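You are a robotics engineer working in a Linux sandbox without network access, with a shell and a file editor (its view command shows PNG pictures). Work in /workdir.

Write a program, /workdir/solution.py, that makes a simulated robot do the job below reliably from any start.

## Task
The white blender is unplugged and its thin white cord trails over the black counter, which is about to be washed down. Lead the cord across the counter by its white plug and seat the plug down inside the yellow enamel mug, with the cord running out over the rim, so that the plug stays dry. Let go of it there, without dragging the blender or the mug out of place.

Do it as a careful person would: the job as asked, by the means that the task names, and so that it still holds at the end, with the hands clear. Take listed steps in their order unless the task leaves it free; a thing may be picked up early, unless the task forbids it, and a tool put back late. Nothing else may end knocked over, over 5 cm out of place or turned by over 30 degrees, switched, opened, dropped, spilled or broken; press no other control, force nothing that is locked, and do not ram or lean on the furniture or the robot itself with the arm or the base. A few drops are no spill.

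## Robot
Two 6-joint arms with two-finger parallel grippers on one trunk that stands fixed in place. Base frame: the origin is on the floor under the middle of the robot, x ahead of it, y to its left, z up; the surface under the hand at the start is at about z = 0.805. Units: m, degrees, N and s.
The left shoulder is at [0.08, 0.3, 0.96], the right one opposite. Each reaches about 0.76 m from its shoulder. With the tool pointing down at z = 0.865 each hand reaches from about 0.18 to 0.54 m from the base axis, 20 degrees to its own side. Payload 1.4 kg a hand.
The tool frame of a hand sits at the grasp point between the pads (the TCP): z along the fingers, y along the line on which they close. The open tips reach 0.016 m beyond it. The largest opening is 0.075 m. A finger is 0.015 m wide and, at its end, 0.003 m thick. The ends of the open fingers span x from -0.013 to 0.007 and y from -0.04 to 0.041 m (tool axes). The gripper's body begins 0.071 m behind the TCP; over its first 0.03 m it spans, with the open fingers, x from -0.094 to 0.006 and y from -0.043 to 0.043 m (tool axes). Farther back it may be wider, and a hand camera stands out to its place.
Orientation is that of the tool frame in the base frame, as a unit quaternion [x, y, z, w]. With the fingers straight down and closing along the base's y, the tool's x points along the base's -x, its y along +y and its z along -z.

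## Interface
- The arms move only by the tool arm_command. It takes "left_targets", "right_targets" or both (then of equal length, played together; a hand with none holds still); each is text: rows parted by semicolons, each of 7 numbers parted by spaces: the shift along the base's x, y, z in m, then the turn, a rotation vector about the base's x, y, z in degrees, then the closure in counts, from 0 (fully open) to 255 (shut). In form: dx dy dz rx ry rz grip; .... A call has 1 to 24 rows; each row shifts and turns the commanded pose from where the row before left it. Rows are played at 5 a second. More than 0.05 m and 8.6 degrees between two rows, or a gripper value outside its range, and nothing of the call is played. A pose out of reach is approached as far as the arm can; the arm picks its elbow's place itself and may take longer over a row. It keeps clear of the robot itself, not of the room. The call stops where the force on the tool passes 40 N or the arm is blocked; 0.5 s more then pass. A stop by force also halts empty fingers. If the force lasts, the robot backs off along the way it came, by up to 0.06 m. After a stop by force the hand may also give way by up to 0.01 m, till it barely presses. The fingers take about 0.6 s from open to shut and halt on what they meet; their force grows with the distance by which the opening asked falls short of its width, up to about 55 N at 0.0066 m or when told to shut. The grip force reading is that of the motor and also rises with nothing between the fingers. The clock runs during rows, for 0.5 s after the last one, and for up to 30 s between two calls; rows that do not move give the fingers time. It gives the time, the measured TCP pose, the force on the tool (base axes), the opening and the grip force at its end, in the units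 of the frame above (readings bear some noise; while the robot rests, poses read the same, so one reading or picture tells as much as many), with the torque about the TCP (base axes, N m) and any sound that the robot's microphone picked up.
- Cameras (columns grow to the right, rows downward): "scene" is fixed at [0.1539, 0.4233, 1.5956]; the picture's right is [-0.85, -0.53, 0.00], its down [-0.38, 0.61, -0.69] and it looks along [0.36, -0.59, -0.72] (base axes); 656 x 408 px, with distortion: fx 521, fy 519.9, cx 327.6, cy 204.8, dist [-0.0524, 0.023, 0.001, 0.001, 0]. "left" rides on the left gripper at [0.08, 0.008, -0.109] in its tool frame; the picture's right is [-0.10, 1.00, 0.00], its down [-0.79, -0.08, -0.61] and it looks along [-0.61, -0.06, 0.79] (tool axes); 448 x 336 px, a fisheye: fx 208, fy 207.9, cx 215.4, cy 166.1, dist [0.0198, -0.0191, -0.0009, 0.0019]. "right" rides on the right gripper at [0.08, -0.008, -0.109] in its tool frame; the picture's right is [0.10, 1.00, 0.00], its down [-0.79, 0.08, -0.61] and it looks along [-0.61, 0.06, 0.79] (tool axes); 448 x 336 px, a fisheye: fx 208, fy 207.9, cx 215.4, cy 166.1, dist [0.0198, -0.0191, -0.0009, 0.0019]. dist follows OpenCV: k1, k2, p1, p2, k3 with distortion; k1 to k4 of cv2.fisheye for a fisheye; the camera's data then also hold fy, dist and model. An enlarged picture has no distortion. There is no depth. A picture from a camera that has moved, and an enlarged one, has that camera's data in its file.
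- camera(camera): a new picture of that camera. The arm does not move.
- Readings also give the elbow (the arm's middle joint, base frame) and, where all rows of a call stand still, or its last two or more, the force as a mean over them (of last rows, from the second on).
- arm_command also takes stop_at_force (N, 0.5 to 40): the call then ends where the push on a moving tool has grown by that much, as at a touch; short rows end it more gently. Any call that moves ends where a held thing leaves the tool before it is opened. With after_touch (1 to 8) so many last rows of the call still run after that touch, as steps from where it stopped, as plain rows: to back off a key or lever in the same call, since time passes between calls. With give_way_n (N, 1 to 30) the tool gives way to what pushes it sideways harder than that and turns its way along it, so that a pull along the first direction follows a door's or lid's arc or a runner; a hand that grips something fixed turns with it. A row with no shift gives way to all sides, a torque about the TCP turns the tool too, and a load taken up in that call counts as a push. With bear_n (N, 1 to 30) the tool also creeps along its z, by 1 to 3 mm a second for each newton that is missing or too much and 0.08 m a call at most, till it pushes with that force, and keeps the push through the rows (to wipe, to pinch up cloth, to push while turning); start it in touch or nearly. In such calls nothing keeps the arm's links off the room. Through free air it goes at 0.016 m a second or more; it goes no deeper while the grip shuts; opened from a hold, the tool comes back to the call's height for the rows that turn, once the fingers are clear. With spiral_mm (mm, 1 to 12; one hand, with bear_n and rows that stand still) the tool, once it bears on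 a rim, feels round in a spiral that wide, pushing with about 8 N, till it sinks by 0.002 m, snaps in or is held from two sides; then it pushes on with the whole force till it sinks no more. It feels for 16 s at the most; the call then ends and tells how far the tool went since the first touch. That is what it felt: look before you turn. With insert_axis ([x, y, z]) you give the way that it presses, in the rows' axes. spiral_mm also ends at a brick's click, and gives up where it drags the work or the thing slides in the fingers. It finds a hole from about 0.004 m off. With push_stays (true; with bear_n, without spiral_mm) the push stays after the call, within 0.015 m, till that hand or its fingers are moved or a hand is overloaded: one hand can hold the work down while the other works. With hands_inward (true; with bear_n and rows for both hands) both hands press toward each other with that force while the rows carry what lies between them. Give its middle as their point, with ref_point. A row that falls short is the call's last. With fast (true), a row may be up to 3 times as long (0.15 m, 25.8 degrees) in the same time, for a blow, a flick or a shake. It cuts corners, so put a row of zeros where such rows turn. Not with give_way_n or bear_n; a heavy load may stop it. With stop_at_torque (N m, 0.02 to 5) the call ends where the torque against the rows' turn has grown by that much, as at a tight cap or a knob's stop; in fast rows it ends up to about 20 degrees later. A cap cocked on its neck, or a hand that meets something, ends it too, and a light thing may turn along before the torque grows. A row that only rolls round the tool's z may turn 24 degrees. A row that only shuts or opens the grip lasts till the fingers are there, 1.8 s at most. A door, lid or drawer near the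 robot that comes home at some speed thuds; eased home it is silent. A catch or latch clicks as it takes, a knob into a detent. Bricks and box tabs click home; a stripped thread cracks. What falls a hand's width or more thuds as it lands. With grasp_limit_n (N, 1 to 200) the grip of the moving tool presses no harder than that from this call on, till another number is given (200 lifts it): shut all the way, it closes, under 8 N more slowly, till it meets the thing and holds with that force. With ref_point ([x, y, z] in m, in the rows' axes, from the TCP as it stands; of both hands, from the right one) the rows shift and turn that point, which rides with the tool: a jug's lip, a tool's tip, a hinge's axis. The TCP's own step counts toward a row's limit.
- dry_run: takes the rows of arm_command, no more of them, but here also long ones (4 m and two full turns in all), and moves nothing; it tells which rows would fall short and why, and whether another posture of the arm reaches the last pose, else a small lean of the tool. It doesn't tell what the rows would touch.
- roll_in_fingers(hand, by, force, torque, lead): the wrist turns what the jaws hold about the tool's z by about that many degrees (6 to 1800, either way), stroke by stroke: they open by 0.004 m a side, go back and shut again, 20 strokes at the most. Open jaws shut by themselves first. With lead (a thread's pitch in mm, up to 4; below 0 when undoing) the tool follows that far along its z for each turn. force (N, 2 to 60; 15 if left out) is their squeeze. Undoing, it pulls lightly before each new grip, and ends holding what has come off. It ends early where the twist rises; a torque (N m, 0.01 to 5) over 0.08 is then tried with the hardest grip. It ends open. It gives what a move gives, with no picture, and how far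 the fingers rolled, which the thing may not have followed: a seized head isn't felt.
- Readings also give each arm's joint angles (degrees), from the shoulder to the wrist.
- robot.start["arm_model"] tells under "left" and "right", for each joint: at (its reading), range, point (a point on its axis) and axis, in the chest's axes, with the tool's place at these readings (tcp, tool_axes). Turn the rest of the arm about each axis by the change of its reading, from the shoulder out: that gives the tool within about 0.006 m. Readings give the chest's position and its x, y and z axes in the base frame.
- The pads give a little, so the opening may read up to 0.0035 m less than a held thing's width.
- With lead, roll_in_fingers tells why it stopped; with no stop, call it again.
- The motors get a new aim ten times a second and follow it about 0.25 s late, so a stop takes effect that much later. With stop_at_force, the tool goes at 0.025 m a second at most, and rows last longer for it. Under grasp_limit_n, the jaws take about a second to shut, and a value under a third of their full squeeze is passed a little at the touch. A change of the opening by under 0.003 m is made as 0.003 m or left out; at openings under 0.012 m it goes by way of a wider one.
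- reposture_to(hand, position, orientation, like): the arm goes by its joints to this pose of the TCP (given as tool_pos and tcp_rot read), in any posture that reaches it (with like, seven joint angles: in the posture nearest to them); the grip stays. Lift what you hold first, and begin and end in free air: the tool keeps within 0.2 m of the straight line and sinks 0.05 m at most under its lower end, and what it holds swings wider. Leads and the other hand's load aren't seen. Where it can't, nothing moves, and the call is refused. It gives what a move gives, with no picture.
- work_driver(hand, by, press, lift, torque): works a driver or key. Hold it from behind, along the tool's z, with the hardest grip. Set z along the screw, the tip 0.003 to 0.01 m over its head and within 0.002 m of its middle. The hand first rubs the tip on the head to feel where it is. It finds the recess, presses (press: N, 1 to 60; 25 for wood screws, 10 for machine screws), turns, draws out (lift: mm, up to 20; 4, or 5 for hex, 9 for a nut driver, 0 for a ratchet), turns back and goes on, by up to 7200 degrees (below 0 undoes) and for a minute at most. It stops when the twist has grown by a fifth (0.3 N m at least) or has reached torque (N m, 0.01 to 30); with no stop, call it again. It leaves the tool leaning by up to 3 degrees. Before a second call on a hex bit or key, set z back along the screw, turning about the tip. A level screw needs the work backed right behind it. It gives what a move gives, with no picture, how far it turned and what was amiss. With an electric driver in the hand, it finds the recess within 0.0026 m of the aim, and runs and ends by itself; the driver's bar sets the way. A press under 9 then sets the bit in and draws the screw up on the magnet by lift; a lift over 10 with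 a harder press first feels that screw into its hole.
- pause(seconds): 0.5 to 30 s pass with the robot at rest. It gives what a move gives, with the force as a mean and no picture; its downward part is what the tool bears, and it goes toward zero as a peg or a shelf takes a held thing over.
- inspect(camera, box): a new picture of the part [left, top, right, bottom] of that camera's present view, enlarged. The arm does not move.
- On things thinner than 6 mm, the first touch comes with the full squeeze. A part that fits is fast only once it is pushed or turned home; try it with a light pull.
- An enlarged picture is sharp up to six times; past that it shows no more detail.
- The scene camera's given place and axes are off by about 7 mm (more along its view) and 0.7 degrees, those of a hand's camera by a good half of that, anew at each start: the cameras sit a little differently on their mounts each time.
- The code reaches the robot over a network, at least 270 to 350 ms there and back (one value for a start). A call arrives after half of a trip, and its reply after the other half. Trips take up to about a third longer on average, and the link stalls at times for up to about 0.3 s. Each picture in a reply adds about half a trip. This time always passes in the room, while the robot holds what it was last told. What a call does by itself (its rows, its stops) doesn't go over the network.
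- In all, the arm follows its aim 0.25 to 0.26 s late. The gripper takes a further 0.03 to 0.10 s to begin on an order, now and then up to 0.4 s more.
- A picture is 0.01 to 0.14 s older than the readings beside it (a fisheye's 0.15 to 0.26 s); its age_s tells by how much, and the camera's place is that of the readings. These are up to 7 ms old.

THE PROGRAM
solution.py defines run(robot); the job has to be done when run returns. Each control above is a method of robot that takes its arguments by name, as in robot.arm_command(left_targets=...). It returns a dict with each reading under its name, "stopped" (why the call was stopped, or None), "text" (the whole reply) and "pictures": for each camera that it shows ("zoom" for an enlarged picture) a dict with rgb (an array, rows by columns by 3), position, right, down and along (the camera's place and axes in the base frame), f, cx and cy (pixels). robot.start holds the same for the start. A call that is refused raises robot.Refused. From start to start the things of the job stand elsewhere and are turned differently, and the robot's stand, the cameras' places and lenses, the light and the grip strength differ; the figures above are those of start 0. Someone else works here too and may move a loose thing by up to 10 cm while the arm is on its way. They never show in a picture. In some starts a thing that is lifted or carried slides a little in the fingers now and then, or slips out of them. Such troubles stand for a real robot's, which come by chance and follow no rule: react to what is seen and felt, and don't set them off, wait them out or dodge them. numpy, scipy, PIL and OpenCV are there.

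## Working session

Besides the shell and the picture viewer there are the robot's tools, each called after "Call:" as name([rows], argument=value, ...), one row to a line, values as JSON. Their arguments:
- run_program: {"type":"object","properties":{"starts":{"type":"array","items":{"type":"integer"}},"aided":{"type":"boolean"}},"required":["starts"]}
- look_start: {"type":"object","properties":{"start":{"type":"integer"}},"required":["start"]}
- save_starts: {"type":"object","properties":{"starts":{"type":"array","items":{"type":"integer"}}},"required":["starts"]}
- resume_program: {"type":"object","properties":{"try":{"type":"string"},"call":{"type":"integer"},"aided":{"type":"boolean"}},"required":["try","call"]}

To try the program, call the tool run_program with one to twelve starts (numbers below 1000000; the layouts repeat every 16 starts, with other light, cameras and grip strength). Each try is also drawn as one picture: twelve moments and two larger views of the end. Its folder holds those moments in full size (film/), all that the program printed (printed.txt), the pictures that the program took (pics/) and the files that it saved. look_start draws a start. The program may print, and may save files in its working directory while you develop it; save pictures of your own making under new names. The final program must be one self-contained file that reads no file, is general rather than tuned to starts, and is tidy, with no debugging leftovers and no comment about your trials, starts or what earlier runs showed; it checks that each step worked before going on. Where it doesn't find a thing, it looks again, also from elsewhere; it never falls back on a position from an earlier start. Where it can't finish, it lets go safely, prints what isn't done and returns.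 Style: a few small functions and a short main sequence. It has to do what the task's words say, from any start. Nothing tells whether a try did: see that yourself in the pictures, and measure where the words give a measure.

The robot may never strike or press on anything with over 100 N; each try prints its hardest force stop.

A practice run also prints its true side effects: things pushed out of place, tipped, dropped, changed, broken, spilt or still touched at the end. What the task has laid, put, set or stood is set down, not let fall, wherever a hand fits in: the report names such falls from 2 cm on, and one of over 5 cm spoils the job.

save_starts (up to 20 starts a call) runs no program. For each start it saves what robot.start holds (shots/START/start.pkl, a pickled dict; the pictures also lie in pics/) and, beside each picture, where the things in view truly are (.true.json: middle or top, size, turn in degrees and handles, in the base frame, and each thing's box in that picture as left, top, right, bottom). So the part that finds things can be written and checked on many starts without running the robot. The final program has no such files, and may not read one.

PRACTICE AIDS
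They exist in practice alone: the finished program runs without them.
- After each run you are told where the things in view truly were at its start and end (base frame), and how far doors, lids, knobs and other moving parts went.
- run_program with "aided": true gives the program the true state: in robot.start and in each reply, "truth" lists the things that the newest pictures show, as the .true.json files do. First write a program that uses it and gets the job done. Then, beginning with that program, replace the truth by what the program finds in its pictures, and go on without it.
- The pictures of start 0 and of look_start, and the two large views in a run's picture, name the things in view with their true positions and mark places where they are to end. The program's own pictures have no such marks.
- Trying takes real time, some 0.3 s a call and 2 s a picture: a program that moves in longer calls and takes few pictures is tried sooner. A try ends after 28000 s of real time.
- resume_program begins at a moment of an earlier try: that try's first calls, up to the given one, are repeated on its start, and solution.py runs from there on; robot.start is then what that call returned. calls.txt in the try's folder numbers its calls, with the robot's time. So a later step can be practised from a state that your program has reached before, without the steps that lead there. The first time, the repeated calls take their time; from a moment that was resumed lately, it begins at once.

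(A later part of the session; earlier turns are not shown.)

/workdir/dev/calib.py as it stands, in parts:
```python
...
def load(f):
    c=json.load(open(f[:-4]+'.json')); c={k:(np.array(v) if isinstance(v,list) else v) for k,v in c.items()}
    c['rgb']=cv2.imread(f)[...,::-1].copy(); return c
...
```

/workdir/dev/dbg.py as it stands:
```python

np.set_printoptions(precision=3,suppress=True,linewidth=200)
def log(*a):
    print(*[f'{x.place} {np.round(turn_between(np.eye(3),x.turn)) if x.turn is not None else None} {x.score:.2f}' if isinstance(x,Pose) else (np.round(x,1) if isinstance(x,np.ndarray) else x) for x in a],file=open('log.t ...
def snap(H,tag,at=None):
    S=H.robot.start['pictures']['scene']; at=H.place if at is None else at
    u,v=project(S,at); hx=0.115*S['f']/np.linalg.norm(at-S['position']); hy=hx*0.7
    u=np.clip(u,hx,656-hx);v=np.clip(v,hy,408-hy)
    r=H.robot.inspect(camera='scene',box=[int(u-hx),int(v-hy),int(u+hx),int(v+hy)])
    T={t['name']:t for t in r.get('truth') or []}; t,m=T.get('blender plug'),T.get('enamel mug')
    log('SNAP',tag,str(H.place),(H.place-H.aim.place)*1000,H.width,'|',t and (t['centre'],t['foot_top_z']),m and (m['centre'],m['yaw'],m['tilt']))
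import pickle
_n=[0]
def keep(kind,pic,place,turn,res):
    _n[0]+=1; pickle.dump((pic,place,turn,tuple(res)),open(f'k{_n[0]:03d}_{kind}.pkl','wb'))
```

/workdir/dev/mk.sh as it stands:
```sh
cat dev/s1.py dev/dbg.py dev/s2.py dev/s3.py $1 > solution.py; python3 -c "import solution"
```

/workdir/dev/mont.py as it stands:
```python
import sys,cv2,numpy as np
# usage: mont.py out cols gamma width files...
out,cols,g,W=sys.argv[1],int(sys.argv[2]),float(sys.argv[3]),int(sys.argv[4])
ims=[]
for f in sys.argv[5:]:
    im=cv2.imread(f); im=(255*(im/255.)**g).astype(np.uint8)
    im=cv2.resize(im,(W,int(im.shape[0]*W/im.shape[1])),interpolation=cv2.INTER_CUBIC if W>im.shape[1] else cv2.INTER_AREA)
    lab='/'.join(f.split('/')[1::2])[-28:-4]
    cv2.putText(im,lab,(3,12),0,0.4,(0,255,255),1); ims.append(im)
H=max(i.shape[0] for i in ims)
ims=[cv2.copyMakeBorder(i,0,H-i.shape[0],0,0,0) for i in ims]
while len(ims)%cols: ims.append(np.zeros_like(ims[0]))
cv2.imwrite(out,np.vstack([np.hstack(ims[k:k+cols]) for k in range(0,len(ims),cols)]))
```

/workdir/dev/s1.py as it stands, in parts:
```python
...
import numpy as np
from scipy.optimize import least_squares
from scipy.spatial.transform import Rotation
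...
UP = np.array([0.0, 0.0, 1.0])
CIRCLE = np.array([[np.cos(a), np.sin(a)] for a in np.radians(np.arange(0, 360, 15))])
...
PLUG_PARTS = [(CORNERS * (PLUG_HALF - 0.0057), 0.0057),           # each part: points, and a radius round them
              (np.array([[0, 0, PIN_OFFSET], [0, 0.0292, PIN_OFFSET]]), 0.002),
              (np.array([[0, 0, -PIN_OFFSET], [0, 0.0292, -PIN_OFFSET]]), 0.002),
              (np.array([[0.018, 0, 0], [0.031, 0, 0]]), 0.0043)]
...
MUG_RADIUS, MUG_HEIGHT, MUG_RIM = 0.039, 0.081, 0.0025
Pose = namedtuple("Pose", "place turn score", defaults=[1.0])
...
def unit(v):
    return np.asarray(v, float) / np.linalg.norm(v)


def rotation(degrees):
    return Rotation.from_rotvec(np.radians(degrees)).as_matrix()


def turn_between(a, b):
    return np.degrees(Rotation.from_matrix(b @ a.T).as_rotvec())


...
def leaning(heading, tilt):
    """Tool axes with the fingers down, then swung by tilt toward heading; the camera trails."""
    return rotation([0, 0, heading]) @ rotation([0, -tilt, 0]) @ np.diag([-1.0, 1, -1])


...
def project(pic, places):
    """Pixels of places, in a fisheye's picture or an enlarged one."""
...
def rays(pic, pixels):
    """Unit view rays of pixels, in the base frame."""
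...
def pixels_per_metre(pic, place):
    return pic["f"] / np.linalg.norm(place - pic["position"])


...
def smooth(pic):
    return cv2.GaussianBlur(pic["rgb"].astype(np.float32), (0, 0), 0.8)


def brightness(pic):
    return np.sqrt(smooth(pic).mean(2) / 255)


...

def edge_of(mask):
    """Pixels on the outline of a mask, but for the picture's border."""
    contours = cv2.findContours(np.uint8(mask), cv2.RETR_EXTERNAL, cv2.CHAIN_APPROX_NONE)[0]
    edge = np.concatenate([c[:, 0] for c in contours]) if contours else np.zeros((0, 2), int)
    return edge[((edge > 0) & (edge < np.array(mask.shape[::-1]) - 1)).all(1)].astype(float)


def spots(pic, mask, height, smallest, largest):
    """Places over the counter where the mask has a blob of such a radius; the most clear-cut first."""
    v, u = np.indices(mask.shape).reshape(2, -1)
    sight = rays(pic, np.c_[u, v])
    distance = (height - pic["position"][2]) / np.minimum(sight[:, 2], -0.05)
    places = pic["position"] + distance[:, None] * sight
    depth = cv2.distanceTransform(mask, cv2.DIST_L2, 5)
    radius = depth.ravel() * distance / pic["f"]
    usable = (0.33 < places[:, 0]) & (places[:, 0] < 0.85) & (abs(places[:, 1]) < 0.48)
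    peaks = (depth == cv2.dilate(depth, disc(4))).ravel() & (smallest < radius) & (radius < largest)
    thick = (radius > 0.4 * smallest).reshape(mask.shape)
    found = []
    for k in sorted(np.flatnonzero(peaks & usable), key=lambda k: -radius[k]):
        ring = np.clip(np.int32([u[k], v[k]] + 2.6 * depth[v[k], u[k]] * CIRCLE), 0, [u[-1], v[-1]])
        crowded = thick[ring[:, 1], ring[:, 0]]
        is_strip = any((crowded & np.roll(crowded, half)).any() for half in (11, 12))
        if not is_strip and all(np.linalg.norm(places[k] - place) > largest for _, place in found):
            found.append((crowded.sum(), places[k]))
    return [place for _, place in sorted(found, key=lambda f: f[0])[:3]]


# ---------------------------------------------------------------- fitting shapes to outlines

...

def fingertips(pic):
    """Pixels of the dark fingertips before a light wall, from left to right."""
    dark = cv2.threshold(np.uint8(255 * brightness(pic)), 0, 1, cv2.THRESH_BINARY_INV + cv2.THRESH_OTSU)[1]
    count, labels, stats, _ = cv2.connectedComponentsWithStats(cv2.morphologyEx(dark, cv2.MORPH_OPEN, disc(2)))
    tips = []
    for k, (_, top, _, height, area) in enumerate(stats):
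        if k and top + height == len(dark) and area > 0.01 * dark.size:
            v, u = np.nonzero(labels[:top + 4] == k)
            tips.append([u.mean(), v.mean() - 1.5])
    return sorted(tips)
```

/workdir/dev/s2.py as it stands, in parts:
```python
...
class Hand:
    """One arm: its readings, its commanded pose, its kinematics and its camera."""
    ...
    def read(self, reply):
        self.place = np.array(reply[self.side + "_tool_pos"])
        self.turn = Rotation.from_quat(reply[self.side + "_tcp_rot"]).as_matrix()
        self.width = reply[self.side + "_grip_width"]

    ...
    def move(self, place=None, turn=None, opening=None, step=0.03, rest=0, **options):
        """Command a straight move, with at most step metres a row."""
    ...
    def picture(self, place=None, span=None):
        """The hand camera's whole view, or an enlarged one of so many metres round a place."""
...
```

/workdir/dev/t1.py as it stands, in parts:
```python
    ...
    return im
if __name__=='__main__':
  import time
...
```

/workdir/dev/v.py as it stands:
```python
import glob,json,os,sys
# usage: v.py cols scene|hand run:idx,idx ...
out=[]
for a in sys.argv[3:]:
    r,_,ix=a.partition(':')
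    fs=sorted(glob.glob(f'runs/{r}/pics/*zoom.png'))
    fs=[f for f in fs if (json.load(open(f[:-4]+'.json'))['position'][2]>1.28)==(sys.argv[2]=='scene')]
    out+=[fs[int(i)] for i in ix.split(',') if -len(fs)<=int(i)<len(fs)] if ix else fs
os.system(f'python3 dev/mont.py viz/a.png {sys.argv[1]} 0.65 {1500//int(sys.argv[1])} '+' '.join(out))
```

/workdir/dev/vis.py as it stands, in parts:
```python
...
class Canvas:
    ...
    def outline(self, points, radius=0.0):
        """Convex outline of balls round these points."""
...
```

Call:
run_program(starts=[3,12,6,9], aided=true)

```text
start 3: the program ran to its end; ended at 99 s after 68 calls; force stops 0; side effects: none; picture: runs/015_start3/film.png
truly, at the start (base frame, m): blender plug middle [0.65, -0.053, 0.822], turned 106.0 degrees; enamel mug middle [0.637, 0.114, 0.845], turned 82.0 degrees; slice of bread middle [0.549, -0.47, 0.825]; slice of bread middle [0.549, -0.47, 0.812]; corner cupboard door bolt middle [0.472, 0.31, 0.657], slid to 0.0 (shut 0.0, open 0.03); corner cupboard latch middle [0.47, 0.233, 0.604], turned to -0.0 degrees (shut 0.0, open 90.0); aluminium beaker middle [0.62, -0.585, 0.86], turned -90.0 degrees; sandwich press switch middle [0.729, -0.53, 0.833], turned to -7.0 degrees (shut -7.0, open 7.0); coffee maker switch middle [0.8, 0.314, 0.821], turned to -12.0 degrees (shut -12.0, open 12.0); aluminium beaker middle [0.61, -0.67, 0.86], turned -90.0 degrees
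truly, at the end (base frame, m): blender plug middle [0.65, -0.053, 0.822], turned 106.0 degrees; enamel mug middle [0.637, 0.114, 0.845], turned 82.0 degrees; blender dial middle [0.803, 0.101, 0.872], turned to 0.0 degrees (shut 0.0, open 100.0); blender cord middle [0.89, -0.108, 0.814]; blender rotor middle [0.9, 0.115, 0.987], turned to 0.0 degrees (shut 0.0, open 360.0); blender middle [0.9, 0.115, 0.893], turned -82.0 degrees; blender jug middle [0.897, 0.145, 1.079], turned 96.0 degrees; blender lid middle [0.9, 0.114, 1.203], turned -81.0 degrees; sandwich press cord middle [0.995, -0.212, 0.884]; sandwich press plate middle [0.843, -0.42, 0.898], turned to -0.0 degrees (shut 0.0, open 100.0); coffee maker switch middle [0.8, 0.314, 0.821], turned to -12.0 degrees (shut -12.0, open 12.0); slice of bread middle [0.549, -0.47, 0.825]; sandwich press middle [0.866, -0.42, 0.839], turned -90.0 degrees; slice of bread middle [0.549, -0.47, 0.812]
truly, parts that move: corner cupboard door bolt slides from 0 (shut) to 30 (open) mm: 0 at the start, 0 to 0 on the way, 0 at the end; corner cupboard latch turns from 0 (shut) to 90 (open) degrees: -0 at the start, -0 to -0 on the way, -0 at the end; sandwich press switch turns from -7 (shut) to 7 (open) degrees: -7 at the start, -7 to -7 on the way, -7 at the end; coffee maker switch turns from -12 (shut) to 12 (open) degrees: -12 at the start, -12 to -12 on the way, -12 at the end; blender dial turns from 0 (shut) to 100 (open) degrees: 0 at the start, 0 to 0 on the way, 0 at the end; blender rotor turns from 0 (shut) to 360 (open) degrees: 0 at the start, 0 to 0 on the way, 0 at the end; sandwich press plate turns from 0 (shut) to 100 (open) degrees: -0 at the start, -0 to -0 on the way, -0 at the end
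Trying again: the plug is not where it was
Trying again: the plug is not where it was
Trying again: the plug is not where it was
Trying again: the plug is not where it was
Not done: the plug is not in the mug.

start 12: the program ran to its end; ended at 128 s after 94 calls; force stops 0; side effects: none; picture: runs/015_start12/film.png
truly, at the start (base frame, m): blender plug middle [0.55, -0.053, 0.822], turned 95.0 degrees; enamel mug middle [0.461, 0.229, 0.845], turned -158.0 degrees; slice of bread middle [0.449, -0.47, 0.825]; slice of bread middle [0.449, -0.47, 0.812]; corner cupboard door bolt middle [0.372, 0.31, 0.657], slid to 0.0 (shut 0.0, open 0.03); corner cupboard latch middle [0.37, 0.233, 0.604], turned to -0.0 degrees (shut 0.0, open 90.0); aluminium beaker middle [0.52, -0.585, 0.86], turned -90.0 degrees; coffee maker switch middle [0.7, 0.314, 0.821], turned to -12.0 degrees (shut -12.0, open 12.0); sandwich press switch middle [0.629, -0.53, 0.833], turned to -7.0 degrees (shut -7.0, open 7.0); blender dial middle [0.703, 0.101, 0.872], turned to 0.0 degrees (shut 0.0, open 100.0); sandwich press plate middle [0.743, -0.42, 0.898], turned to -0.0 degrees (shut 0.0, open 100.0); coffee carafe middle [0.762, 0.311, 0.904], turned -144.0 degrees; aluminium beaker middle [0.51, -0.67, 0.86], turned -90.0 degrees; sandwich press middle [0.766, -0.42, 0.839], turned -90.0 degrees; coffee maker middle [0.81, 0.329, 0.955], turned -82.0 degrees; blender middle [0.8, 0.115, 0.893], turned -82.0 degrees
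truly, at the end (base frame, m): blender plug middle [0.55, -0.071, 0.822], turned 94.0 degrees; enamel mug middle [0.461, 0.229, 0.845], turned -158.0 degrees; blender dial middle [0.703, 0.101, 0.872], turned to 0.0 degrees (shut 0.0, open 100.0); blender cord middle [0.786, -0.115, 0.812]; blender middle [0.8, 0.115, 0.893], turned -82.0 degrees; blender rotor middle [0.8, 0.115, 0.987], turned to 0.0 degrees (shut 0.0, open 360.0); sandwich press cord middle [0.895, -0.212, 0.884]; sandwich press plate middle [0.743, -0.42, 0.898], turned to -0.0 degrees (shut 0.0, open 100.0); sandwich press middle [0.766, -0.42, 0.839], turned -90.0 degrees; corner cupboard latch middle [0.37, 0.233, 0.604], turned to -0.0 degrees (shut 0.0, open 90.0); blender jug middle [0.797, 0.145, 1.079], turned 96.0 degrees; coffee maker switch middle [0.7, 0.314, 0.821], turned to -12.0 degrees (shut -12.0, open 12.0)
truly, parts that move: corner cupboard door bolt slides from 0 (shut) to 30 (open) mm: 0 at the start, 0 to 0 on the way, 0 at the end; corner cupboard latch turns from 0 (shut) to 90 (open) degrees: -0 at the start, -0 to -0 on the way, -0 at the end; coffee maker switch turns from -12 (shut) to 12 (open) degrees: -12 at the start, -12 to -12 on the way, -12 at the end; sandwich press switch turns from -7 (shut) to 7 (open) degrees: -7 at the start, -7 to -7 on the way, -7 at the end; blender dial turns from 0 (shut) to 100 (open) degrees: 0 at the start, 0 to 0 on the way, 0 at the end; sandwich press plate turns from 0 (shut) to 100 (open) degrees: -0 at the start, -0 to -0 on the way, -0 at the end; blender rotor turns from 0 (shut) to 360 (open) degrees: 0 at the start, 0 to 0 on the way, 0 at the end; coffee maker lid turns from 0 (shut) to 93 (open) degrees: -0 at the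 start, -0 to -0 on the way, -0 at the end
Trying again: the mug is not where it was
Trying again: the fingers did not close on the plug's block
Trying again: the plug is not where it was
Trying again: the plug is not where it was
Not done: the plug is not in the mug.

start 6: the program ran to its end; ended at 101 s after 68 calls; force stops 0; side effects: none; picture: runs/015_start6/film.png
truly, at the start (base frame, m): blender plug middle [0.65, -0.053, 0.822], turned 95.0 degrees; enamel mug middle [0.569, 0.177, 0.845], turned 3.0 degrees; slice of bread middle [0.549, -0.47, 0.825]; corner cupboard door bolt middle [0.472, 0.31, 0.657], slid to 0.0 (shut 0.0, open 0.03); slice of bread middle [0.549, -0.47, 0.812]; corner cupboard latch middle [0.47, 0.233, 0.604], turned to -0.0 degrees (shut 0.0, open 90.0); aluminium beaker middle [0.62, -0.585, 0.86], turned -90.0 degrees; coffee maker switch middle [0.8, 0.314, 0.821], turned to -12.0 degrees (shut -12.0, open 12.0); sandwich press switch middle [0.729, -0.53, 0.833], turned to -7.0 degrees (shut -7.0, open 7.0); aluminium beaker middle [0.61, -0.67, 0.86], turned -90.0 degrees
truly, at the end (base frame, m): blender plug middle [0.549, 0.188, 0.851], turned -142.0 degrees; enamel mug middle [0.569, 0.177, 0.845], turned 0.0 degrees; slice of bread middle [0.549, -0.47, 0.825]; slice of bread middle [0.549, -0.47, 0.812]; aluminium beaker middle [0.62, -0.585, 0.86], turned -90.0 degrees; blender cord middle [0.79, 0.024, 0.824]; blender dial middle [0.803, 0.101, 0.872], turned to 0.0 degrees (shut 0.0, open 100.0); aluminium beaker middle [0.61, -0.67, 0.86], turned -90.0 degrees
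truly, parts that move: corner cupboard door bolt slides from 0 (shut) to 30 (open) mm: 0 at the start, 0 to 0 on the way, 0 at the end; corner cupboard latch turns from 0 (shut) to 90 (open) degrees: -0 at the start, -0 to -0 on the way, -0 at the end; coffee maker switch turns from -12 (shut) to 12 (open) degrees: -12 at the start, -12 to -12 on the way, -12 at the end; sandwich press switch turns from -7 (shut) to 7 (open) degrees: -7 at the start, -7 to -7 on the way, -7 at the end; blender dial turns from 0 (shut) to 100 (open) degrees: 0 at the start, 0 to 0 on the way, 0 at the end; blender rotor turns from 0 (shut) to 360 (open) degrees: 0 at the start, 0 to 0 on the way, 0 at the end; sandwich press plate turns from 0 (shut) to 100 (open) degrees: -0 at the start, -0 to -0 on the way, -0 at the end; coffee maker lid turns from 0 (shut) to 93 (open) degrees: -0 at the start, -0 to -0 on the way, -0 at the end
The plug is in the mug.

start 9: the program ran to its end; ended at 104 s after 71 calls; force stops 0; side effects: none; picture: runs/015_start9/film.png
truly, at the start (base frame, m): blender plug middle [0.55, -0.053, 0.822], turned 95.0 degrees; enamel mug middle [0.533, 0.211, 0.845], turned -43.0 degrees; slice of bread middle [0.449, -0.47, 0.825]; slice of bread middle [0.449, -0.47, 0.812]; corner cupboard door bolt middle [0.372, 0.31, 0.657], slid to 0.0 (shut 0.0, open 0.03); corner cupboard latch middle [0.37, 0.233, 0.604], turned to -0.0 degrees (shut 0.0, open 90.0); coffee maker switch middle [0.7, 0.314, 0.821], turned to -12.0 degrees (shut -12.0, open 12.0); aluminium beaker middle [0.52, -0.585, 0.86], turned -90.0 degrees; sandwich press switch middle [0.629, -0.53, 0.833], turned to -7.0 degrees (shut -7.0, open 7.0); blender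 dial middle [0.703, 0.101, 0.872], turned to 0.0 degrees (shut 0.0, open 100.0); sandwich press plate middle [0.743, -0.42, 0.898], turned to -0.0 degrees (shut 0.0, open 100.0); coffee carafe middle [0.762, 0.311, 0.904], turned -144.0 degrees; sandwich press middle [0.766, -0.42, 0.839], turned -90.0 degrees; aluminium beaker middle [0.51, -0.67, 0.86], turned -90.0 degrees; coffee maker middle [0.81, 0.329, 0.955], turned -82.0 degrees; blender cord middle [0.79, -0.108, 0.815]
truly, at the end (base frame, m): blender plug middle [0.523, 0.239, 0.85], turned -161.0 degrees; enamel mug middle [0.535, 0.215, 0.845], turned -45.0 degrees; slice of bread middle [0.449, -0.47, 0.825]; slice of bread middle [0.449, -0.47, 0.812]; aluminium beaker middle [0.52, -0.585, 0.86], turned -90.0 degrees; blender dial middle [0.703, 0.101, 0.872], turned to 0.0 degrees (shut 0.0, open 100.0); blender cord middle [0.711, 0.038, 0.824]; aluminium beaker middle [0.51, -0.67, 0.86], turned -90.0 degrees; sandwich press switch middle [0.629, -0.53, 0.833], turned to -7.0 degrees (shut -7.0, open 7.0); blender rotor middle [0.8, 0.115, 0.987], turned to 0.0 degrees (shut 0.0, open 360.0); blender jug middle [0.797, 0.145, 1.079], turned 96.0 degrees; blender middle [0.8, 0.115, 0.893], turned -82.0 degrees; sandwich press plate middle [0.743, -0.42, 0.898], turned to -0.0 degrees (shut 0.0, open 100.0); blender lid middle [0.8, 0.114, 1.203], turned -81.0 degrees
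truly, parts that move: corner cupboard door bolt slides from 0 (shut) to 30 (open) mm: 0 at the start, 0 to 0 on the way, 0 at the end; corner cupboard latch turns from 0 (shut) to 90 (open) degrees: -0 at the start, -0 to -0 on the way, -0 at the end; coffee maker switch turns from -12 (shut) to 12 (open) degrees: -12 at the start, -12 to -12 on the way, -12 at the end; sandwich press switch turns from -7 (shut) to 7 (open) degrees: -7 at the start, -7 to -7 on the way, -7 at the end; blender dial turns from 0 (shut) to 100 (open) degrees: 0 at the start, 0 to 0 on the way, 0 at the end; sandwich press plate turns from 0 (shut) to 100 (open) degrees: -0 at the start, -0 to -0 on the way, -0 at the end; blender rotor turns from 0 (shut) to 360 (open) degrees: 0 at the start, 0 to 0 on the way, 0 at the end; coffee maker lid turns from 0 (shut) to 93 (open) degrees: -0 at the start, -0 to -0 on the way, -0 at the end
The plug is in the mug.
```

```bash
cd /workdir; cat > dev/lg.py <<'E'
import sys,re
# usage: lg.py run first last
L=open(f'runs/{sys.argv[1]}/log.txt').read().splitlines(); out=[]
for l in L:
    l=re.sub(r'\s+',' ',l.strip()).replace('[ ','[').replace(' ]',']').replace('. ',' ').replace('.]',']')
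    if l.startswith('appr'):
        l=l.split(' ',2)[2]
        if out and out[-1].startswith('A'): out[-1]+=l
        else: out.append('A'+l)
    else: out.append(l)
a,b=(int(x) for x in (sys.argv[2:4] or (0,999)))
print('\n'.join(out[a:b]))
E
python3 dev/lg.py 015_start3 0 7; echo; python3 dev/lg.py 015_start12 0 42; echo;  python3 dev/lg.py 015_start6 3 40;  python3 dev/v.py 6 hand 015_start3:3,4 015_start12:9,10,11,12,15,16,19,20
```

```text
cal right [6.2 -1.8 -0.4]
mug [0.624 0.106 0.892] [1 -2 -0] 0.86
plug [0.651 -0.049 0.826] [0 -3 2] 0.76
plug [0.653 -0.061 0.825] [-2 -3 -1] 0.68
A[-2 1.8 -1.8][3.7 1.1 3.8][-2.6 -2.7 -2.7]
plug [0.636 -0.067 0.83] [-3 9 -12] 0.18
TROUBLE the plug is not where it was

cal right [-2.9 -1.8 4.8]
mug [0.494 0.225 0.881] [1 2 0] 0.89
plug [0.547 -0.072 0.812] [-0 2 -5] 0.84
plug [0.55 -0.071 0.817] [-1 -1 -5] 0.68
A[0.4 2.2 -0.6][0.6 -0.5 1.3][1.4 1 0.8]
plug [0.552 -0.065 0.819] [-0 0 -5] 0.66
A[0.9 -0.1 -0][0.5 -0 0.3]
tilt 22 rot [-0.1 -0.4 -0.2]
shut 0.0233 [0.4 0.5 0.2]
plug [0.551 -0.065 0.819] [-0 1 -4] 0.69
held [15.7 -0.8 10.5] slid [0.4 -0.3 -0.2] [-0.2 1.1 -0.3] 0.0233
plug [0.533 -0.068 0.858] [-1 4 -5] 0.81
held [16.5 -0.7 10.4] slid [0.9 0.1 -0] [-0.1 0.8 1] 0.0233
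plug [0.516 -0.066 0.943] [0 -2 -5] 0.69
held [16.4 -0.9 10] slid [-0.2 -0.2 -0.4] [-0.1 0.4 -0.1] 0.0233
mug [0.476 0.232 0.885] [2 3 0] 0.66
plug [0.454 0.171 0.951] [16 -36 53] 0.24
spot [3.1 0.7 4]
mug [0.461 0.224 0.891] [2 7 0] 0.44
TROUBLE the mug is not where it was
A[0.1 0.7 4.8][0.7 -0 0][1.9 0.4 2.3][5.7 2.4 11.7]
mug [0.496 0.221 0.882] [1 2 0] 0.88
plug [0.548 -0.085 0.812] [-0 1 1] 0.86
plug [0.55 -0.081 0.817] [-1 -1 1] 0.70
A[-2.4 0.9 -1.2][2.9 1.2 0.9][0.4 0.8 1.1]
plug [0.554 -0.074 0.82] [-4 1 -2] 0.62
A[4.2 -1.4 6.4][-3.3 -1.8 -7.6]
tilt 20 rot [0.5 0 0.4]
shut 0.0407 [-3.6 -0.9 -7.5]
TROUBLE the fingers did not close on the plug's block
mug [0.496 0.212 0.867] [6 -1 0] 0.34
mug [0.486 0.278 0.854] [-9 1 -0] 0.31
mug [0.447 0.082 0.895] [3 5 -0] 0.93
plug [0.565 -0.088 0.812] [-1 3 -1] 0.72
plug [0.565 -0.088 0.812] [-1 3 -1] 0.00
TROUBLE the plug is not where it was
mug [0.495 0.211 0.866] [6 -1 0] 0.35
mug [0.514 0.343 0.819] [-0 -15 -0] 0.30
mug [0.448 0.086 0.894] [3 5 -0] 0.93
plug [0.565 -0.087 0.812] [-2 3 -1] 0.77
plug [0.565 -0.087 0.812] [-2 3 -1] 0.00
TROUBLE the plug is not where it was

plug [0.644 -0.069 0.802] [-4 1 4] 0.75
plug [0.653 -0.074 0.809] [-5 2 2] 0.85
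A[0.9 2.1 0.5][1.2 0.2 1.4][-0.1 0.9 1.2]
plug [0.651 -0.068 0.817] [-5 4 3] 0.62
A[-0.9 -0.9 0.3][-6.2 -2.1 4.3]
tilt 44 rot [0.2 -1.2 -0.2]
shut 0.0232 [-5.7 -2.7 4.7]
plug [0.641 -0.071 0.823] [-6 0 4] 0.50
held [20.6 -0.7 -1.6] slid [4.1 -3.4 -11.2] [-0.6 -4.1 -1.4] 0.0232
plug [0.622 -0.077 0.853] [-2 8 5] 0.66
held [24.2 -0.4 1.5] slid [3.5 0.4 3.2] [-3.6 5.5 2.3] 0.025
plug [0.587 -0.079 0.956] [-10 -2 -1] 0.21
mug [0.558 0.165 0.876] [-3 -2 -0] 0.95
plug [0.473 0.108 0.943] [11 2 53] 0.24
spot [3.1 2 4]
mug [0.567 0.165 0.876] [-4 -2 0] 0.95
again [8.9 -0.1 0]
A[2.4 2.4 5][1 1.6 4.6][-0.7 -0.2 1.1][-0.8 -0.5 -1.4][1 -0.3 -1.6][1.1 1.2 3.7][-0.2 -0.2 -1.4]
SNAP down [0.569 0.167 0.878] [-10.3 -2.9 6.6] 0.0235 | ([0.545, 0.174, 0.866], [0.842, 0.891]) ([0.569, 0.177, 0.845], 3.0, 0)
SNAP open [0.537 0.136 0.946] [-6.3 -1.6 0.1] 0.0345 | ([0.549, 0.188, 0.853], [0.823, 0.884]) ([0.569, 0.177, 0.845], 0.0, 0)
cal left [-5.9 -1.1 3.6]
mug [0.558 0.169 0.898] [-1 -5 0] 0.93
push tilt 25.319492096150647
A[0.2 -1.5 -9.1][-0.3 -0.8 0.6][0.7 -0.4 2.5][-0.5 -1.1 -0.2][-0.1 -0.3 1.8][1.8 0.3 3.3]
SNAP push [0.562 0.169 0.892] [1.4 -1 -0.3] 0.0 | ([0.549, 0.188, 0.851], [0.82, 0.882]) ([0.569, 0.177, 0.845], 0.0, 0)
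mug [0.559 0.172 0.899] [-1 -5 -0] 0.91
SNAP end [0.512 0.181 0.971] [2.2 -1 0.8] 0.0 | ([0.549, 0.188, 0.851], [0.821, 0.882]) ([0.569, 0.177, 0.845], 0.0, 0)
mug [0.559 0.165 0.902] [-2 -5 0] 0.93
```

View /workdir/viz/a.png

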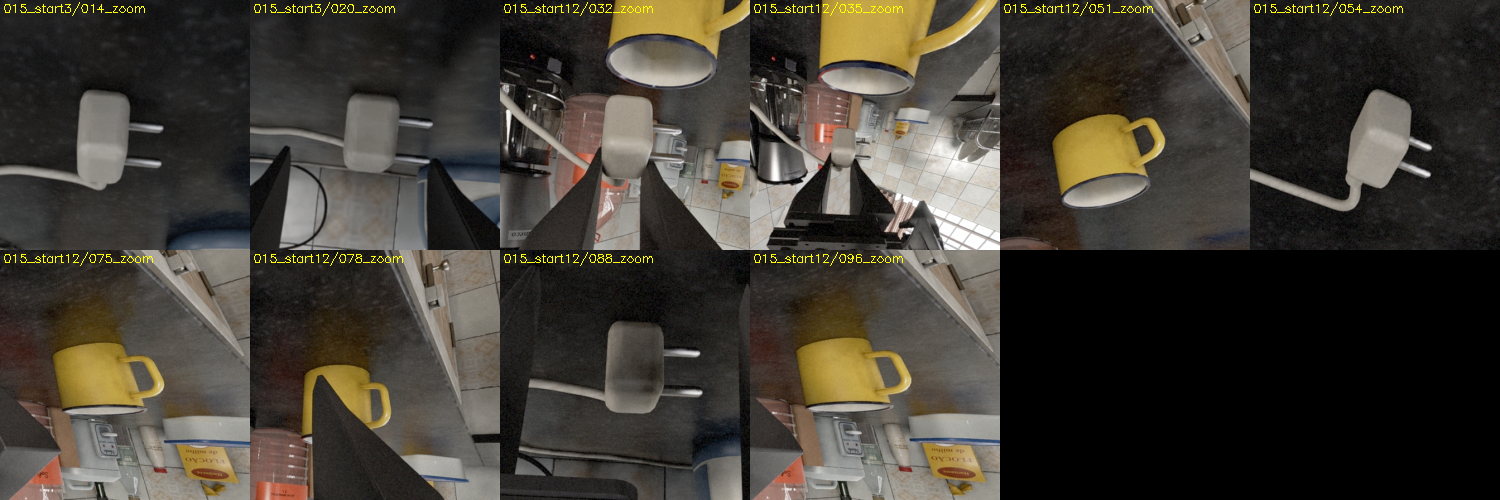

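```bash
cd /workdir; python3 - <<'E'
import glob,json
for f in sorted(glob.glob('runs/015_start12/pics/*.json')):
    d=json.load(open(f)); n=int(f.split('/')[-1][:3])
    if 'zoom' not in f or 55<n<76: print(f.split('/')[-1],d['position'],d['along'],d['right'])
E
sed -n 44,64p runs/015_start12/calls.txt | tr '\n' ';'; ls runs/015_start12
```

```text
000_left.json [0.3154, 0.3072, 0.9973] [0.6011, -0.0595, -0.7969] [0.1062, 0.9944, 0.0058]
000_right.json [0.317, -0.3085, 0.9935] [0.6063, 0.0523, -0.7935] [-0.0982, 0.9951, -0.0095]
000_scene.json [0.6073, -0.5923, 1.4712] [-0.267, 0.7814, -0.5641] [0.9463, 0.3234, 0.0]
007_right.json [0.3271, -0.1701, 1.0846] [0.851, 0.3671, -0.3754] [-0.4174, 0.9067, -0.0595]
009_right.json [0.3271, -0.17, 1.0847] [0.851, 0.3672, -0.3754] [-0.4175, 0.9067, -0.0595]
050_right.json [0.3301, -0.166, 1.0815] [0.8443, 0.3679, -0.3897] [-0.4195, 0.9062, -0.0533]
052_right.json [0.3301, -0.166, 1.0815] [0.8443, 0.3678, -0.3898] [-0.4194, 0.9062, -0.0533]
057_zoom.json [0.3802, -0.0938, 0.9937] [0.8439, 0.0713, -0.5318] [-0.1052, 0.9939, -0.0337]
062_zoom.json [0.4352, -0.0873, 0.9183] [0.8515, 0.0661, -0.5202] [-0.106, 0.9932, -0.0474]
074_right.json [0.3331, -0.1698, 0.9471] [0.8424, 0.3672, -0.3942] [-0.4188, 0.9067, -0.0502]
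075_zoom.json [0.3333, -0.1701, 0.947] [0.8425, 0.3668, -0.3944] [-0.4183, 0.907, -0.05]
077_right.json [0.3329, -0.0728, 0.9414] [0.6951, 0.6538, -0.2989] [-0.697, 0.7148, -0.0573]
081_right.json [0.3228, -0.2591, 0.9388] [0.9493, 0.064, -0.3078] [-0.086, 0.9946, -0.0586]
083_right.json [0.3227, -0.259, 0.9388] [0.9493, 0.064, -0.3077] [-0.0861, 0.9946, -0.0588]
095_right.json [0.3347, -0.1698, 0.9479] [0.8461, 0.367, -0.3866] [-0.4166, 0.9077, -0.0503]
098_right.json [0.334, -0.0722, 0.9402] [0.6954, 0.6539, -0.2982] [-0.6962, 0.7159, -0.0537]
102_right.json [0.3229, -0.2601, 0.9383] [0.9512, 0.0645, -0.3018] [-0.0858, 0.9946, -0.058]
104_right.json [0.3229, -0.2601, 0.9383] [0.9512, 0.0644, -0.3018] [-0.0858, 0.9946, -0.058]
44 66.9 s inspect;45 69.2 s arm_command;46 70.6 s arm_command;47 70.9 s inspect;48 73.7 s arm_command;49 75.3 s arm_command;50 76.7 s arm_command;51 77.0 s inspect;52 78.6 s arm_command;53 80.1 s arm_command;54 83.3 s arm_command;55 85.1 s arm_command;56 86.5 s arm_command;57 87.5 s arm_command;58 88.6 s arm_command;59 90.5 s arm_command;60 90.8 s camera;61 91.2 s inspect;62 93.1 s arm_command;63 93.4 s camera;64 93.8 s inspect;calls.txt
film
film.png
k001_mug.pkl
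k002_plug.pkl
k003_plug.pkl
k004_plug.pkl
k005_held.pkl
k006_held.pkl
k007_held.pkl
k008_mug.pkl
k009_held.pkl
k010_mug.pkl
k011_mug.pkl
k012_plug.pkl
k013_plug.pkl
k014_plug.pkl
k015_mug.pkl
k016_mug.pkl
k017_mug.pkl
k018_plug.pkl
k019_plug.pkl
k020_mug.pkl
k021_mug.pkl
k022_mug.pkl
k023_plug.pkl
k024_plug.pkl
log.txt
pics
printed.txt
solution.py
```

View /workdir/runs/015_start12/film.png

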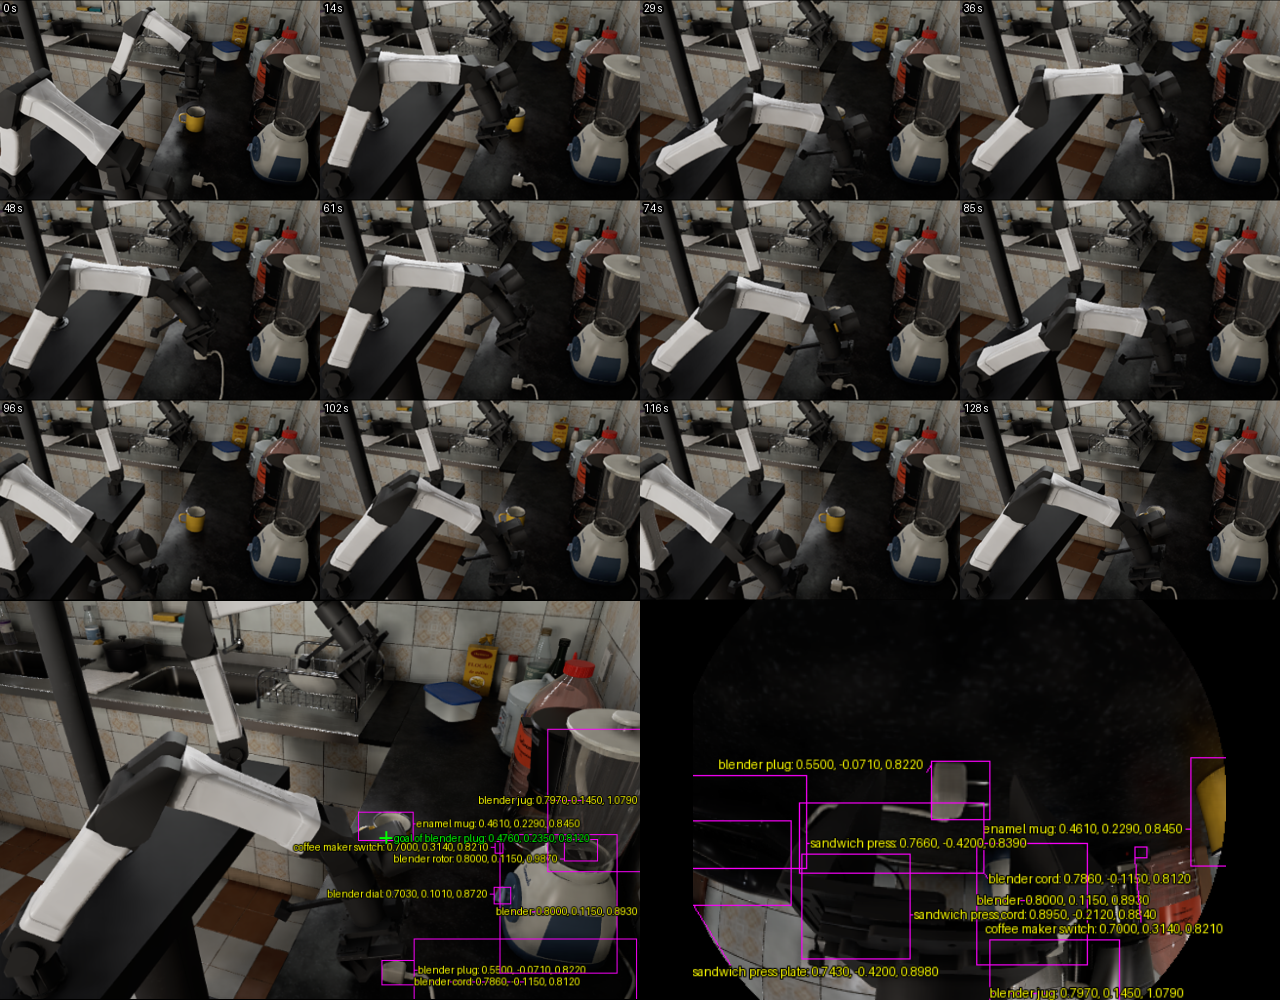

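```bash
cd /workdir; cat > dev/x3.py <<'E'

def run(robot):
    H=Hand(robot,'right')
    H.move([0.5,-0.15,0.92],leaning(0,20)); H.move([0.555,-0.08,0.88])
    def go(d,n):
        r=robot.arm_command(right_targets='; '.join([' '.join(f'{x/n:.5f}' for x in d)+' 0 0 0 0']*n)); H.read(r)
        log(d,str(H.place),r['stopped'],'|',[l for l in r['text'].splitlines() if ':' not in l[:22]], [k for k in r if not k.startswith(('left','right'))])
    go([0,0,0.14],10); go([-0.1,0,0],5); go([0.15,0,0],8); go([-0.1,0,0],5)
    r=robot.inspect(camera='right',box=[100,100,200,200]); log(list(r))
E
sh dev/mk.sh dev/x3.py
```

```text
(no output)
```

Call:
run_program(starts=[13], aided=true)

```text
start 13: the program ran to its end; ended at 12 s after 7 calls; force stops 0; side effects: none; picture: runs/016_start13/film.png
truly, at the start (base frame, m): blender plug middle [0.65, -0.153, 0.822], turned 81.0 degrees; enamel mug middle [0.682, -0.041, 0.845], turned -26.0 degrees; corner cupboard door bolt middle [0.472, 0.21, 0.657], slid to 0.0 (shut 0.0, open 0.03); slice of bread middle [0.549, -0.57, 0.825]; slice of bread middle [0.549, -0.57, 0.812]; corner cupboard latch middle [0.47, 0.133, 0.604], turned to -0.0 degrees (shut 0.0, open 90.0); coffee maker switch middle [0.8, 0.214, 0.821], turned to -12.0 degrees (shut -12.0, open 12.0); aluminium beaker middle [0.62, -0.685, 0.86], turned -90.0 degrees
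truly, at the end (base frame, m): blender plug middle [0.65, -0.153, 0.822], turned 81.0 degrees; enamel mug middle [0.682, -0.041, 0.845], turned -26.0 degrees; corner cupboard door bolt middle [0.472, 0.21, 0.657], slid to 0.0 (shut 0.0, open 0.03); corner cupboard latch middle [0.47, 0.133, 0.604], turned to -0.0 degrees (shut 0.0, open 90.0); blender dial middle [0.803, 0.001, 0.872], turned to 0.0 degrees (shut 0.0, open 100.0); coffee maker switch middle [0.8, 0.214, 0.821], turned to -12.0 degrees (shut -12.0, open 12.0)
truly, parts that move: corner cupboard door bolt slides from 0 (shut) to 30 (open) mm: 0 at the start, 0 to 0 on the way, 0 at the end; corner cupboard latch turns from 0 (shut) to 90 (open) degrees: -0 at the start, -0 to -0 on the way, -0 at the end; coffee maker switch turns from -12 (shut) to 12 (open) degrees: -12 at the start, -12 to -12 on the way, -12 at the end; blender dial turns from 0 (shut) to 100 (open) degrees: 0 at the start, 0 to 0 on the way, 0 at the end; blender rotor turns from 0 (shut) to 360 (open) degrees: 0 at the start, 0 to 0 on the way, 0 at the end
```

```bash
cd /workdir; cat runs/016_start13/log.txt
```

```text
[0, 0, 0.14] [ 0.555 -0.082  0.904] None | ["right hand out of reach, approached as far as the arm can: row 2 (row 2: the arm can't take that pose from this posture; short by 0.006 m and 0.0 degrees)", "right joints allow a turn about the tool's z of: [90.0, 0.0]"] ['stopped', 'text', 'time', 'chest position', 'chest axes', 'truth', 'pictures']
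[-0.1, 0, 0] [ 0.455 -0.081  0.9  ] None | ["right joints allow a turn about the tool's z of: [90.0, -150.0]"] ['stopped', 'text', 'time', 'chest position', 'chest axes', 'truth', 'pictures']
[0.15, 0, 0] [ 0.552 -0.079  0.905] None | ["right hand out of reach, approached as far as the arm can: row 6 (row 6: the arm can't take that pose from this posture; short by 0.014 m and 0.0 degrees)", "right joints allow a turn about the tool's z of: [90.0, 0.0]"] ['stopped', 'text', 'time', 'chest position', 'chest axes', 'truth', 'pictures']
[-0.1, 0, 0] [ 0.455 -0.082  0.898] None | ["right joints allow a turn about the tool's z of: [90.0, -150.0]"] ['stopped', 'text', 'time', 'chest position', 'chest axes', 'truth', 'pictures']
['stopped', 'text', '3.80 times; it has an f, cx and cy of its own', 'truth', 'pictures']
```

```bash
cd /workdir; cp dev/s1.py dev/s1_old.py; python3 - <<'E'
s=open('dev/s1.py').read()
a=s.index("# ---------------------------------------------------------------- fitting"); b=s.index("def fingertips(")
new='''# ---------------------------------------------------------------- fitting shapes to edges

def plug_outline(pic, plug):
    """Closed lines round the plug's parts, as the camera sees them."""
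    along = unit(plug.place - pic["position"])
    across = unit(np.cross(along, pic["right"]))
    ring = CIRCLE @ [across, np.cross(along, across)]
    parts = [((plug.place + points @ plug.turn.T)[:, None] + r * ring).reshape(-1, 3) for points, r in PLUG_PARTS]
    return [part[cv2.convexHull(np.float32(project(pic, part)), returnPoints=False)[:, 0]] for part in parts]


def mug_outline(pic, mug):
    """The closed line round that side of the mug's yellow wall which faces the camera."""
    x, y, _ = (pic["position"] - mug.place) @ mug.turn
    angles = np.arctan2(y, x) + np.linspace(-1, 1, 21) * np.arccos(min(0.9, MUG_RADIUS / np.hypot(x, y)))
    arc = MUG_RADIUS * np.c_[np.cos(angles), np.sin(angles), np.zeros(21)]
    return [mug.place + np.r_[arc - MUG_RIM * UP, arc[::-1] - MUG_HEIGHT * UP] @ mug.turn.T]


def probes(pic, lines, spacing):
    """Points, so many pixels apart, on the joint outline of closed lines, and its outward normals in the picture."""
    shapes = [np.float32(project(pic, line)) for line in lines]
    points, normals = [], []
    for line, shape in zip(lines, shapes):
        sides = np.roll(shape, -1, 0) - shape
        run = np.r_[0, np.cumsum(np.linalg.norm(sides, axis=1))]
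        side, share = np.divmod(np.interp(np.arange(0, run[-1], spacing), run, np.arange(len(run))), 1)
        side = np.int32(side) % len(line)
        along = line[side] + share[:, None] * (np.roll(line, -1, 0) - line)[side]
        bare = [all(other is shape or cv2.pointPolygonTest(other, tuple(p), False) < 0 for other in shapes)
                for p in project(pic, along)]
        points.append(along[bare])
        normals.append((np.sign(cv2.contourArea(shape, True)) * sides[side, ::-1] * [1, -1])[bare])
    normals = np.concatenate(normals)
    return np.concatenate(points), normals / (np.linalg.norm(normals, axis=1)[:, None] + 1e-9)


class Edges:
    """How sharply a picture's shade falls off, at any pixel and in any direction; 1 is a clear edge."""

    def __init__(self, shade, blur):
        self.slopes = np.gradient(cv2.GaussianBlur(shade, (0, 0), max(1.0, blur)))[::-1]
        self.clear = 0.25 * np.percentile(np.hypot(*self.slopes), 99.5) + 1e-9

    def __call__(self, pixels, normals):
        at = np.moveaxis(pixels, -1, 0)[::-1]
        fall = -sum(normals[..., k] * map_coordinates(self.slopes[k], at, order=1) for k in (0, 1)) / self.clear
        return np.maximum(fall, -0.5 * fall)


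def shifted(pic, edges, outline, guess, reach):
    """The guess, moved across the view by up to reach metres to where most of its outline lies on edges."""
    scale = pixels_per_metre(pic, guess.place)
    points, normals = probes(pic, outline(pic, guess), 0.003 * scale)
    steps = np.arange(-reach, reach + 1e-6, 0.0015) * scale
    shifts = np.stack(np.meshgrid(steps, steps), -1).reshape(-1, 1, 2)
    scores = np.minimum(edges(project(pic, points) + shifts, normals), 1).mean(1)
    ray = rays(pic, project(pic, guess.place) + shifts[scores.argmax()])[0]
    return Pose(pic["position"] + ray * np.linalg.norm(guess.place - pic["position"]), guess.turn, scores.max())


def refined(pic, edges, outline, guess, slack):
    """The pose whose outline runs along the nearest edges; its score is the share of the outline that does.

    slack: how far it may stray from the guess, along x, y, z in mm and about them in degrees."""
    mm = max(2.0, pixels_per_metre(pic, guess.place) / 1000)
    pose, x = guess, np.zeros(6)
    for reach in (4, 3, 2, 1.5, 1, 1):
        points, normals = probes(pic, outline(pic, pose), 1.2 * mm)
        own, steps = (points - pose.place) @ pose.turn, np.linspace(-1, 1, 41) * reach * mm
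        pixels = project(pic, points)
        strength = edges(pixels[:, None] + steps[:, None] * normals[:, None], normals[:, None])
        offsets = steps[(strength * np.linspace(1, 0.5, 21)[abs(np.arange(-20, 21))]).argmax(1)]
        weights = np.minimum(strength.max(1), 1) ** 2

        def pose_of(x):
            return Pose(guess.place + x[:3] / 1000, rotation(x[3:]) @ guess.turn)

        def cost(x):
            place, turn, _ = pose_of(x)
            misses = (((project(pic, place + own @ turn.T) - pixels) * normals).sum(1) - offsets) / (0.3 * reach * mm)
            return np.r_[weights * np.sign(misses) * np.sqrt(np.log1p(misses ** 2)), 1.5 * x / slack]

        x = least_squares(cost, x, ftol=1e-3, max_nfev=12).x
        pose = pose_of(x)
    in_view = ((pixels > 0) & (pixels < pic["rgb"].shape[1::-1])).all(1)
    hits = (strength.max(1) > 0.6) & (abs(offsets) < 0.7 * mm)
    return pose._replace(score=hits.sum() / max(in_view.sum(), 0.5 * len(points)))


def fit(pic, shade, outline, place, turns, reach, farther, slack):
    """The best pose of a shape within reach of a place, tried with these turns and at these multiples of its distance."""
    scale = pixels_per_metre(pic, place)
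    coarse, fine = Edges(shade, 0.001 * scale), Edges(shade, 0.0003 * scale)
    guesses = [shifted(pic, coarse, outline, Pose(pic["position"] + k * (place - pic["position"]), turn), reach)
               for turn in turns for k in farther]
    guesses.sort(key=lambda guess: -guess.score)
    return max((refined(pic, fine, outline, guess, np.array(slack)) for guess in guesses[:2 + len(guesses) // 30]),
               key=lambda pose: pose.score)


def fit_plug(pic, place, turn=None, reach=0.024):
    """The plug's pose near this place; with no turn given, every way that it can lie is tried."""
    turns = [turn]
    if turn is None:
        turns = [rotation([0, 0, heading]) @ rotation([roll, 0, 0])
                 for heading in range(0, 360, 15) for roll in (0, 90, 180, 240, 300)]
    return fit(pic, brightness(pic), plug_outline, place, turns, reach, (0.87, 1, 1.15), (50, 50, 50, 8, 8, 15))


def fit_mug(pic, place, turn=None):
    """The mug's pose near this place; a given turn is kept to."""
    r, g, b = smooth(pic).transpose(2, 0, 1)
    yellowness = np.sqrt(np.maximum(np.minimum(r, g) - 1.3 * b, 0) + 4)
    if turn is None:
        return fit(pic, yellowness, mug_outline, place, [np.eye(3)], 0.04, 1.05 ** np.arange(-7, 9), (50, 50, 50, 5, 5, 1))
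    return fit(pic, yellowness, mug_outline, place, [turn], 0.02, 1.04 ** np.arange(-3, 4), (30, 30, 30, 1.5, 1.5, 1))


'''
s=s[:a]+new+s[b:]
s=s.replace("from scipy.optimize","from scipy.ndimage import map_coordinates\nfrom scipy.optimize")
a=s.index("def edge_of("); b=s.index("def spots(")
s=s[:a]+s[b:]
open('dev/s1.py','w').write(s)
E
cat > dev/t7.py <<'E'
import pickle,time,sys,glob,re
from multiprocessing import Pool
cv=None
exec(open('dev/s1.py').read())
cv2.setNumThreads(1)
np.set_printoptions(precision=1,suppress=True,linewidth=200)
def one(f):
    pic,place,turn,old=pickle.load(open(f,'rb')); kind=f.split('_')[-1][:-4]; t=time.time()
    if kind in('mug','cord'): r=fit_mug(pic,place,turn); ol=mug_outline
    else: r=fit_plug(pic,place,turn,0.006 if turn is None else 0.012 if kind=='held' else 0.024); ol=plug_outline
    im=(255*(pic['rgb'][...,::-1]/255.)**0.7).astype(np.uint8).copy()
    for p in project(pic,probes(pic,ol(pic,r),6)[0]): cv2.circle(im,(int(round(p[0])),int(round(p[1]))),1,(0,0,255),-1)
    im=cv2.resize(im,(250,250),interpolation=cv2.INTER_AREA); nm=f[5:].replace('_start','/').replace('.pkl','')
    cv2.putText(im,f'{nm} {r.score:.2f}',(2,12),0,0.42,(0,255,255),1)
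    d=(r.place-old[0])*1000; a=turn_between(old[1],r.turn) if old[1] is not None else np.zeros(3)
    return nm,old[2],r.score,d,a,time.time()-t,im
if __name__=='__main__':
    fs=[f for a in sys.argv[2:] for f in sorted(glob.glob('runs/'+a))]
    R=Pool(8).map(one,fs); mode=sys.argv[1]
    good=[r for r in R if r[1]>0.6]
    if good: print('n',len(good),'old/new score',np.mean([r[1] for r in good]).round(2),np.mean([r[2] for r in good]).round(2),'min',round(min(r[2] for r in good),2),'d mean',np.mean([r[3] for r in good],0),'sd',np.std([r[3] for r in good],0),'rot sd',np.std([r[4] for r in good],0),'t',round(max(r[5] for r in R),1))
    S=[r for r in R if mode=='all' or r[1]<=0.6 or r[2]<0.65 or np.linalg.norm(r[3])>6][:24]
    for r in S: print(r[0],f'{r[1]:.2f}>{r[2]:.2f}',r[3],r[4])
    ims=[r[6] for r in S]
    while len(ims)%6 or not ims: ims.append(np.zeros((250,250,3),np.uint8))
    cv2.imwrite('viz/a.png',np.vstack([np.hstack(ims[k:k+6]) for k in range(0,len(ims),6)]))
E
nproc; OMP_NUM_THREADS=1 python3 dev/t7.py bad '015_*/k*_plug.pkl' '015_*/k*_held.pkl'
```

```text
2
n 31 old/new score 0.72 0.92 min 0.28 d mean [ 9.2 -2.3 -5. ] sd [45.   7.2 25. ] rot sd [17.5 29.4 25.5] t 4.3
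015/12/k019_plug 0.00>0.99 [-10.9   1.2   3.4] [-0.1 -2.  -0.5]
015/12/k024_plug 0.00>0.98 [-10.5   0.5   3.7] [ 0.3 -2.  -0.7]
015/3/k004_plug 0.18>0.94 [15.6  5.3 -5.4] [  2.6 -11.2  13.5]
015/3/k008_plug 0.16>0.96 [15.3  4.7 -6.3] [  0.4  -2.9 -29.9]
015/3/k012_plug 0.19>0.95 [17.2  5.9 -5.8] [  2.5 -10.9  14.5]
015/3/k016_plug 0.35>0.97 [-1.4  0.5 -1.1] [ 2.7 -0.8  2.5]
015/6/k002_plug 0.00>0.52 [-33.4  29.8  29.7] [0. 0. 0.]
015/9/k016_plug 0.34>0.39 [ 230.1  -83.5 -147. ] [ 35.5  72.8 131.3]
015/9/k017_plug 0.70>0.41 [ 232.   -37.4 -131.8] [ 89.4 116.6 -98.3]
015/9/k018_plug 0.00>0.39 [ 66.1  12.9 -38.8] [0. 0. 0.]
015/9/k019_plug 0.62>0.28 [107.4 -18.9 -52.4] [ -39.5 -114.4 -109.8]
015/12/k009_held 0.24>0.87 [ 7.9  7.5 -3.7] [-5.1  8.9 -6.1]
015/6/k006_held 0.50>0.95 [-0.8 -0.2 -1. ] [ 1.9  0.1 -0.8]
015/6/k008_held 0.21>0.78 [ 18.9   2.9 -11.2] [8.3 1.6 4.2]
015/6/k010_held 0.24>0.73 [1.3 0.9 0.5] [  0.9 -10.   -9.8]
015/9/k009_held 0.18>0.85 [15.3 15.9  4.1] [  0.1 -10.7  -6.6]
```

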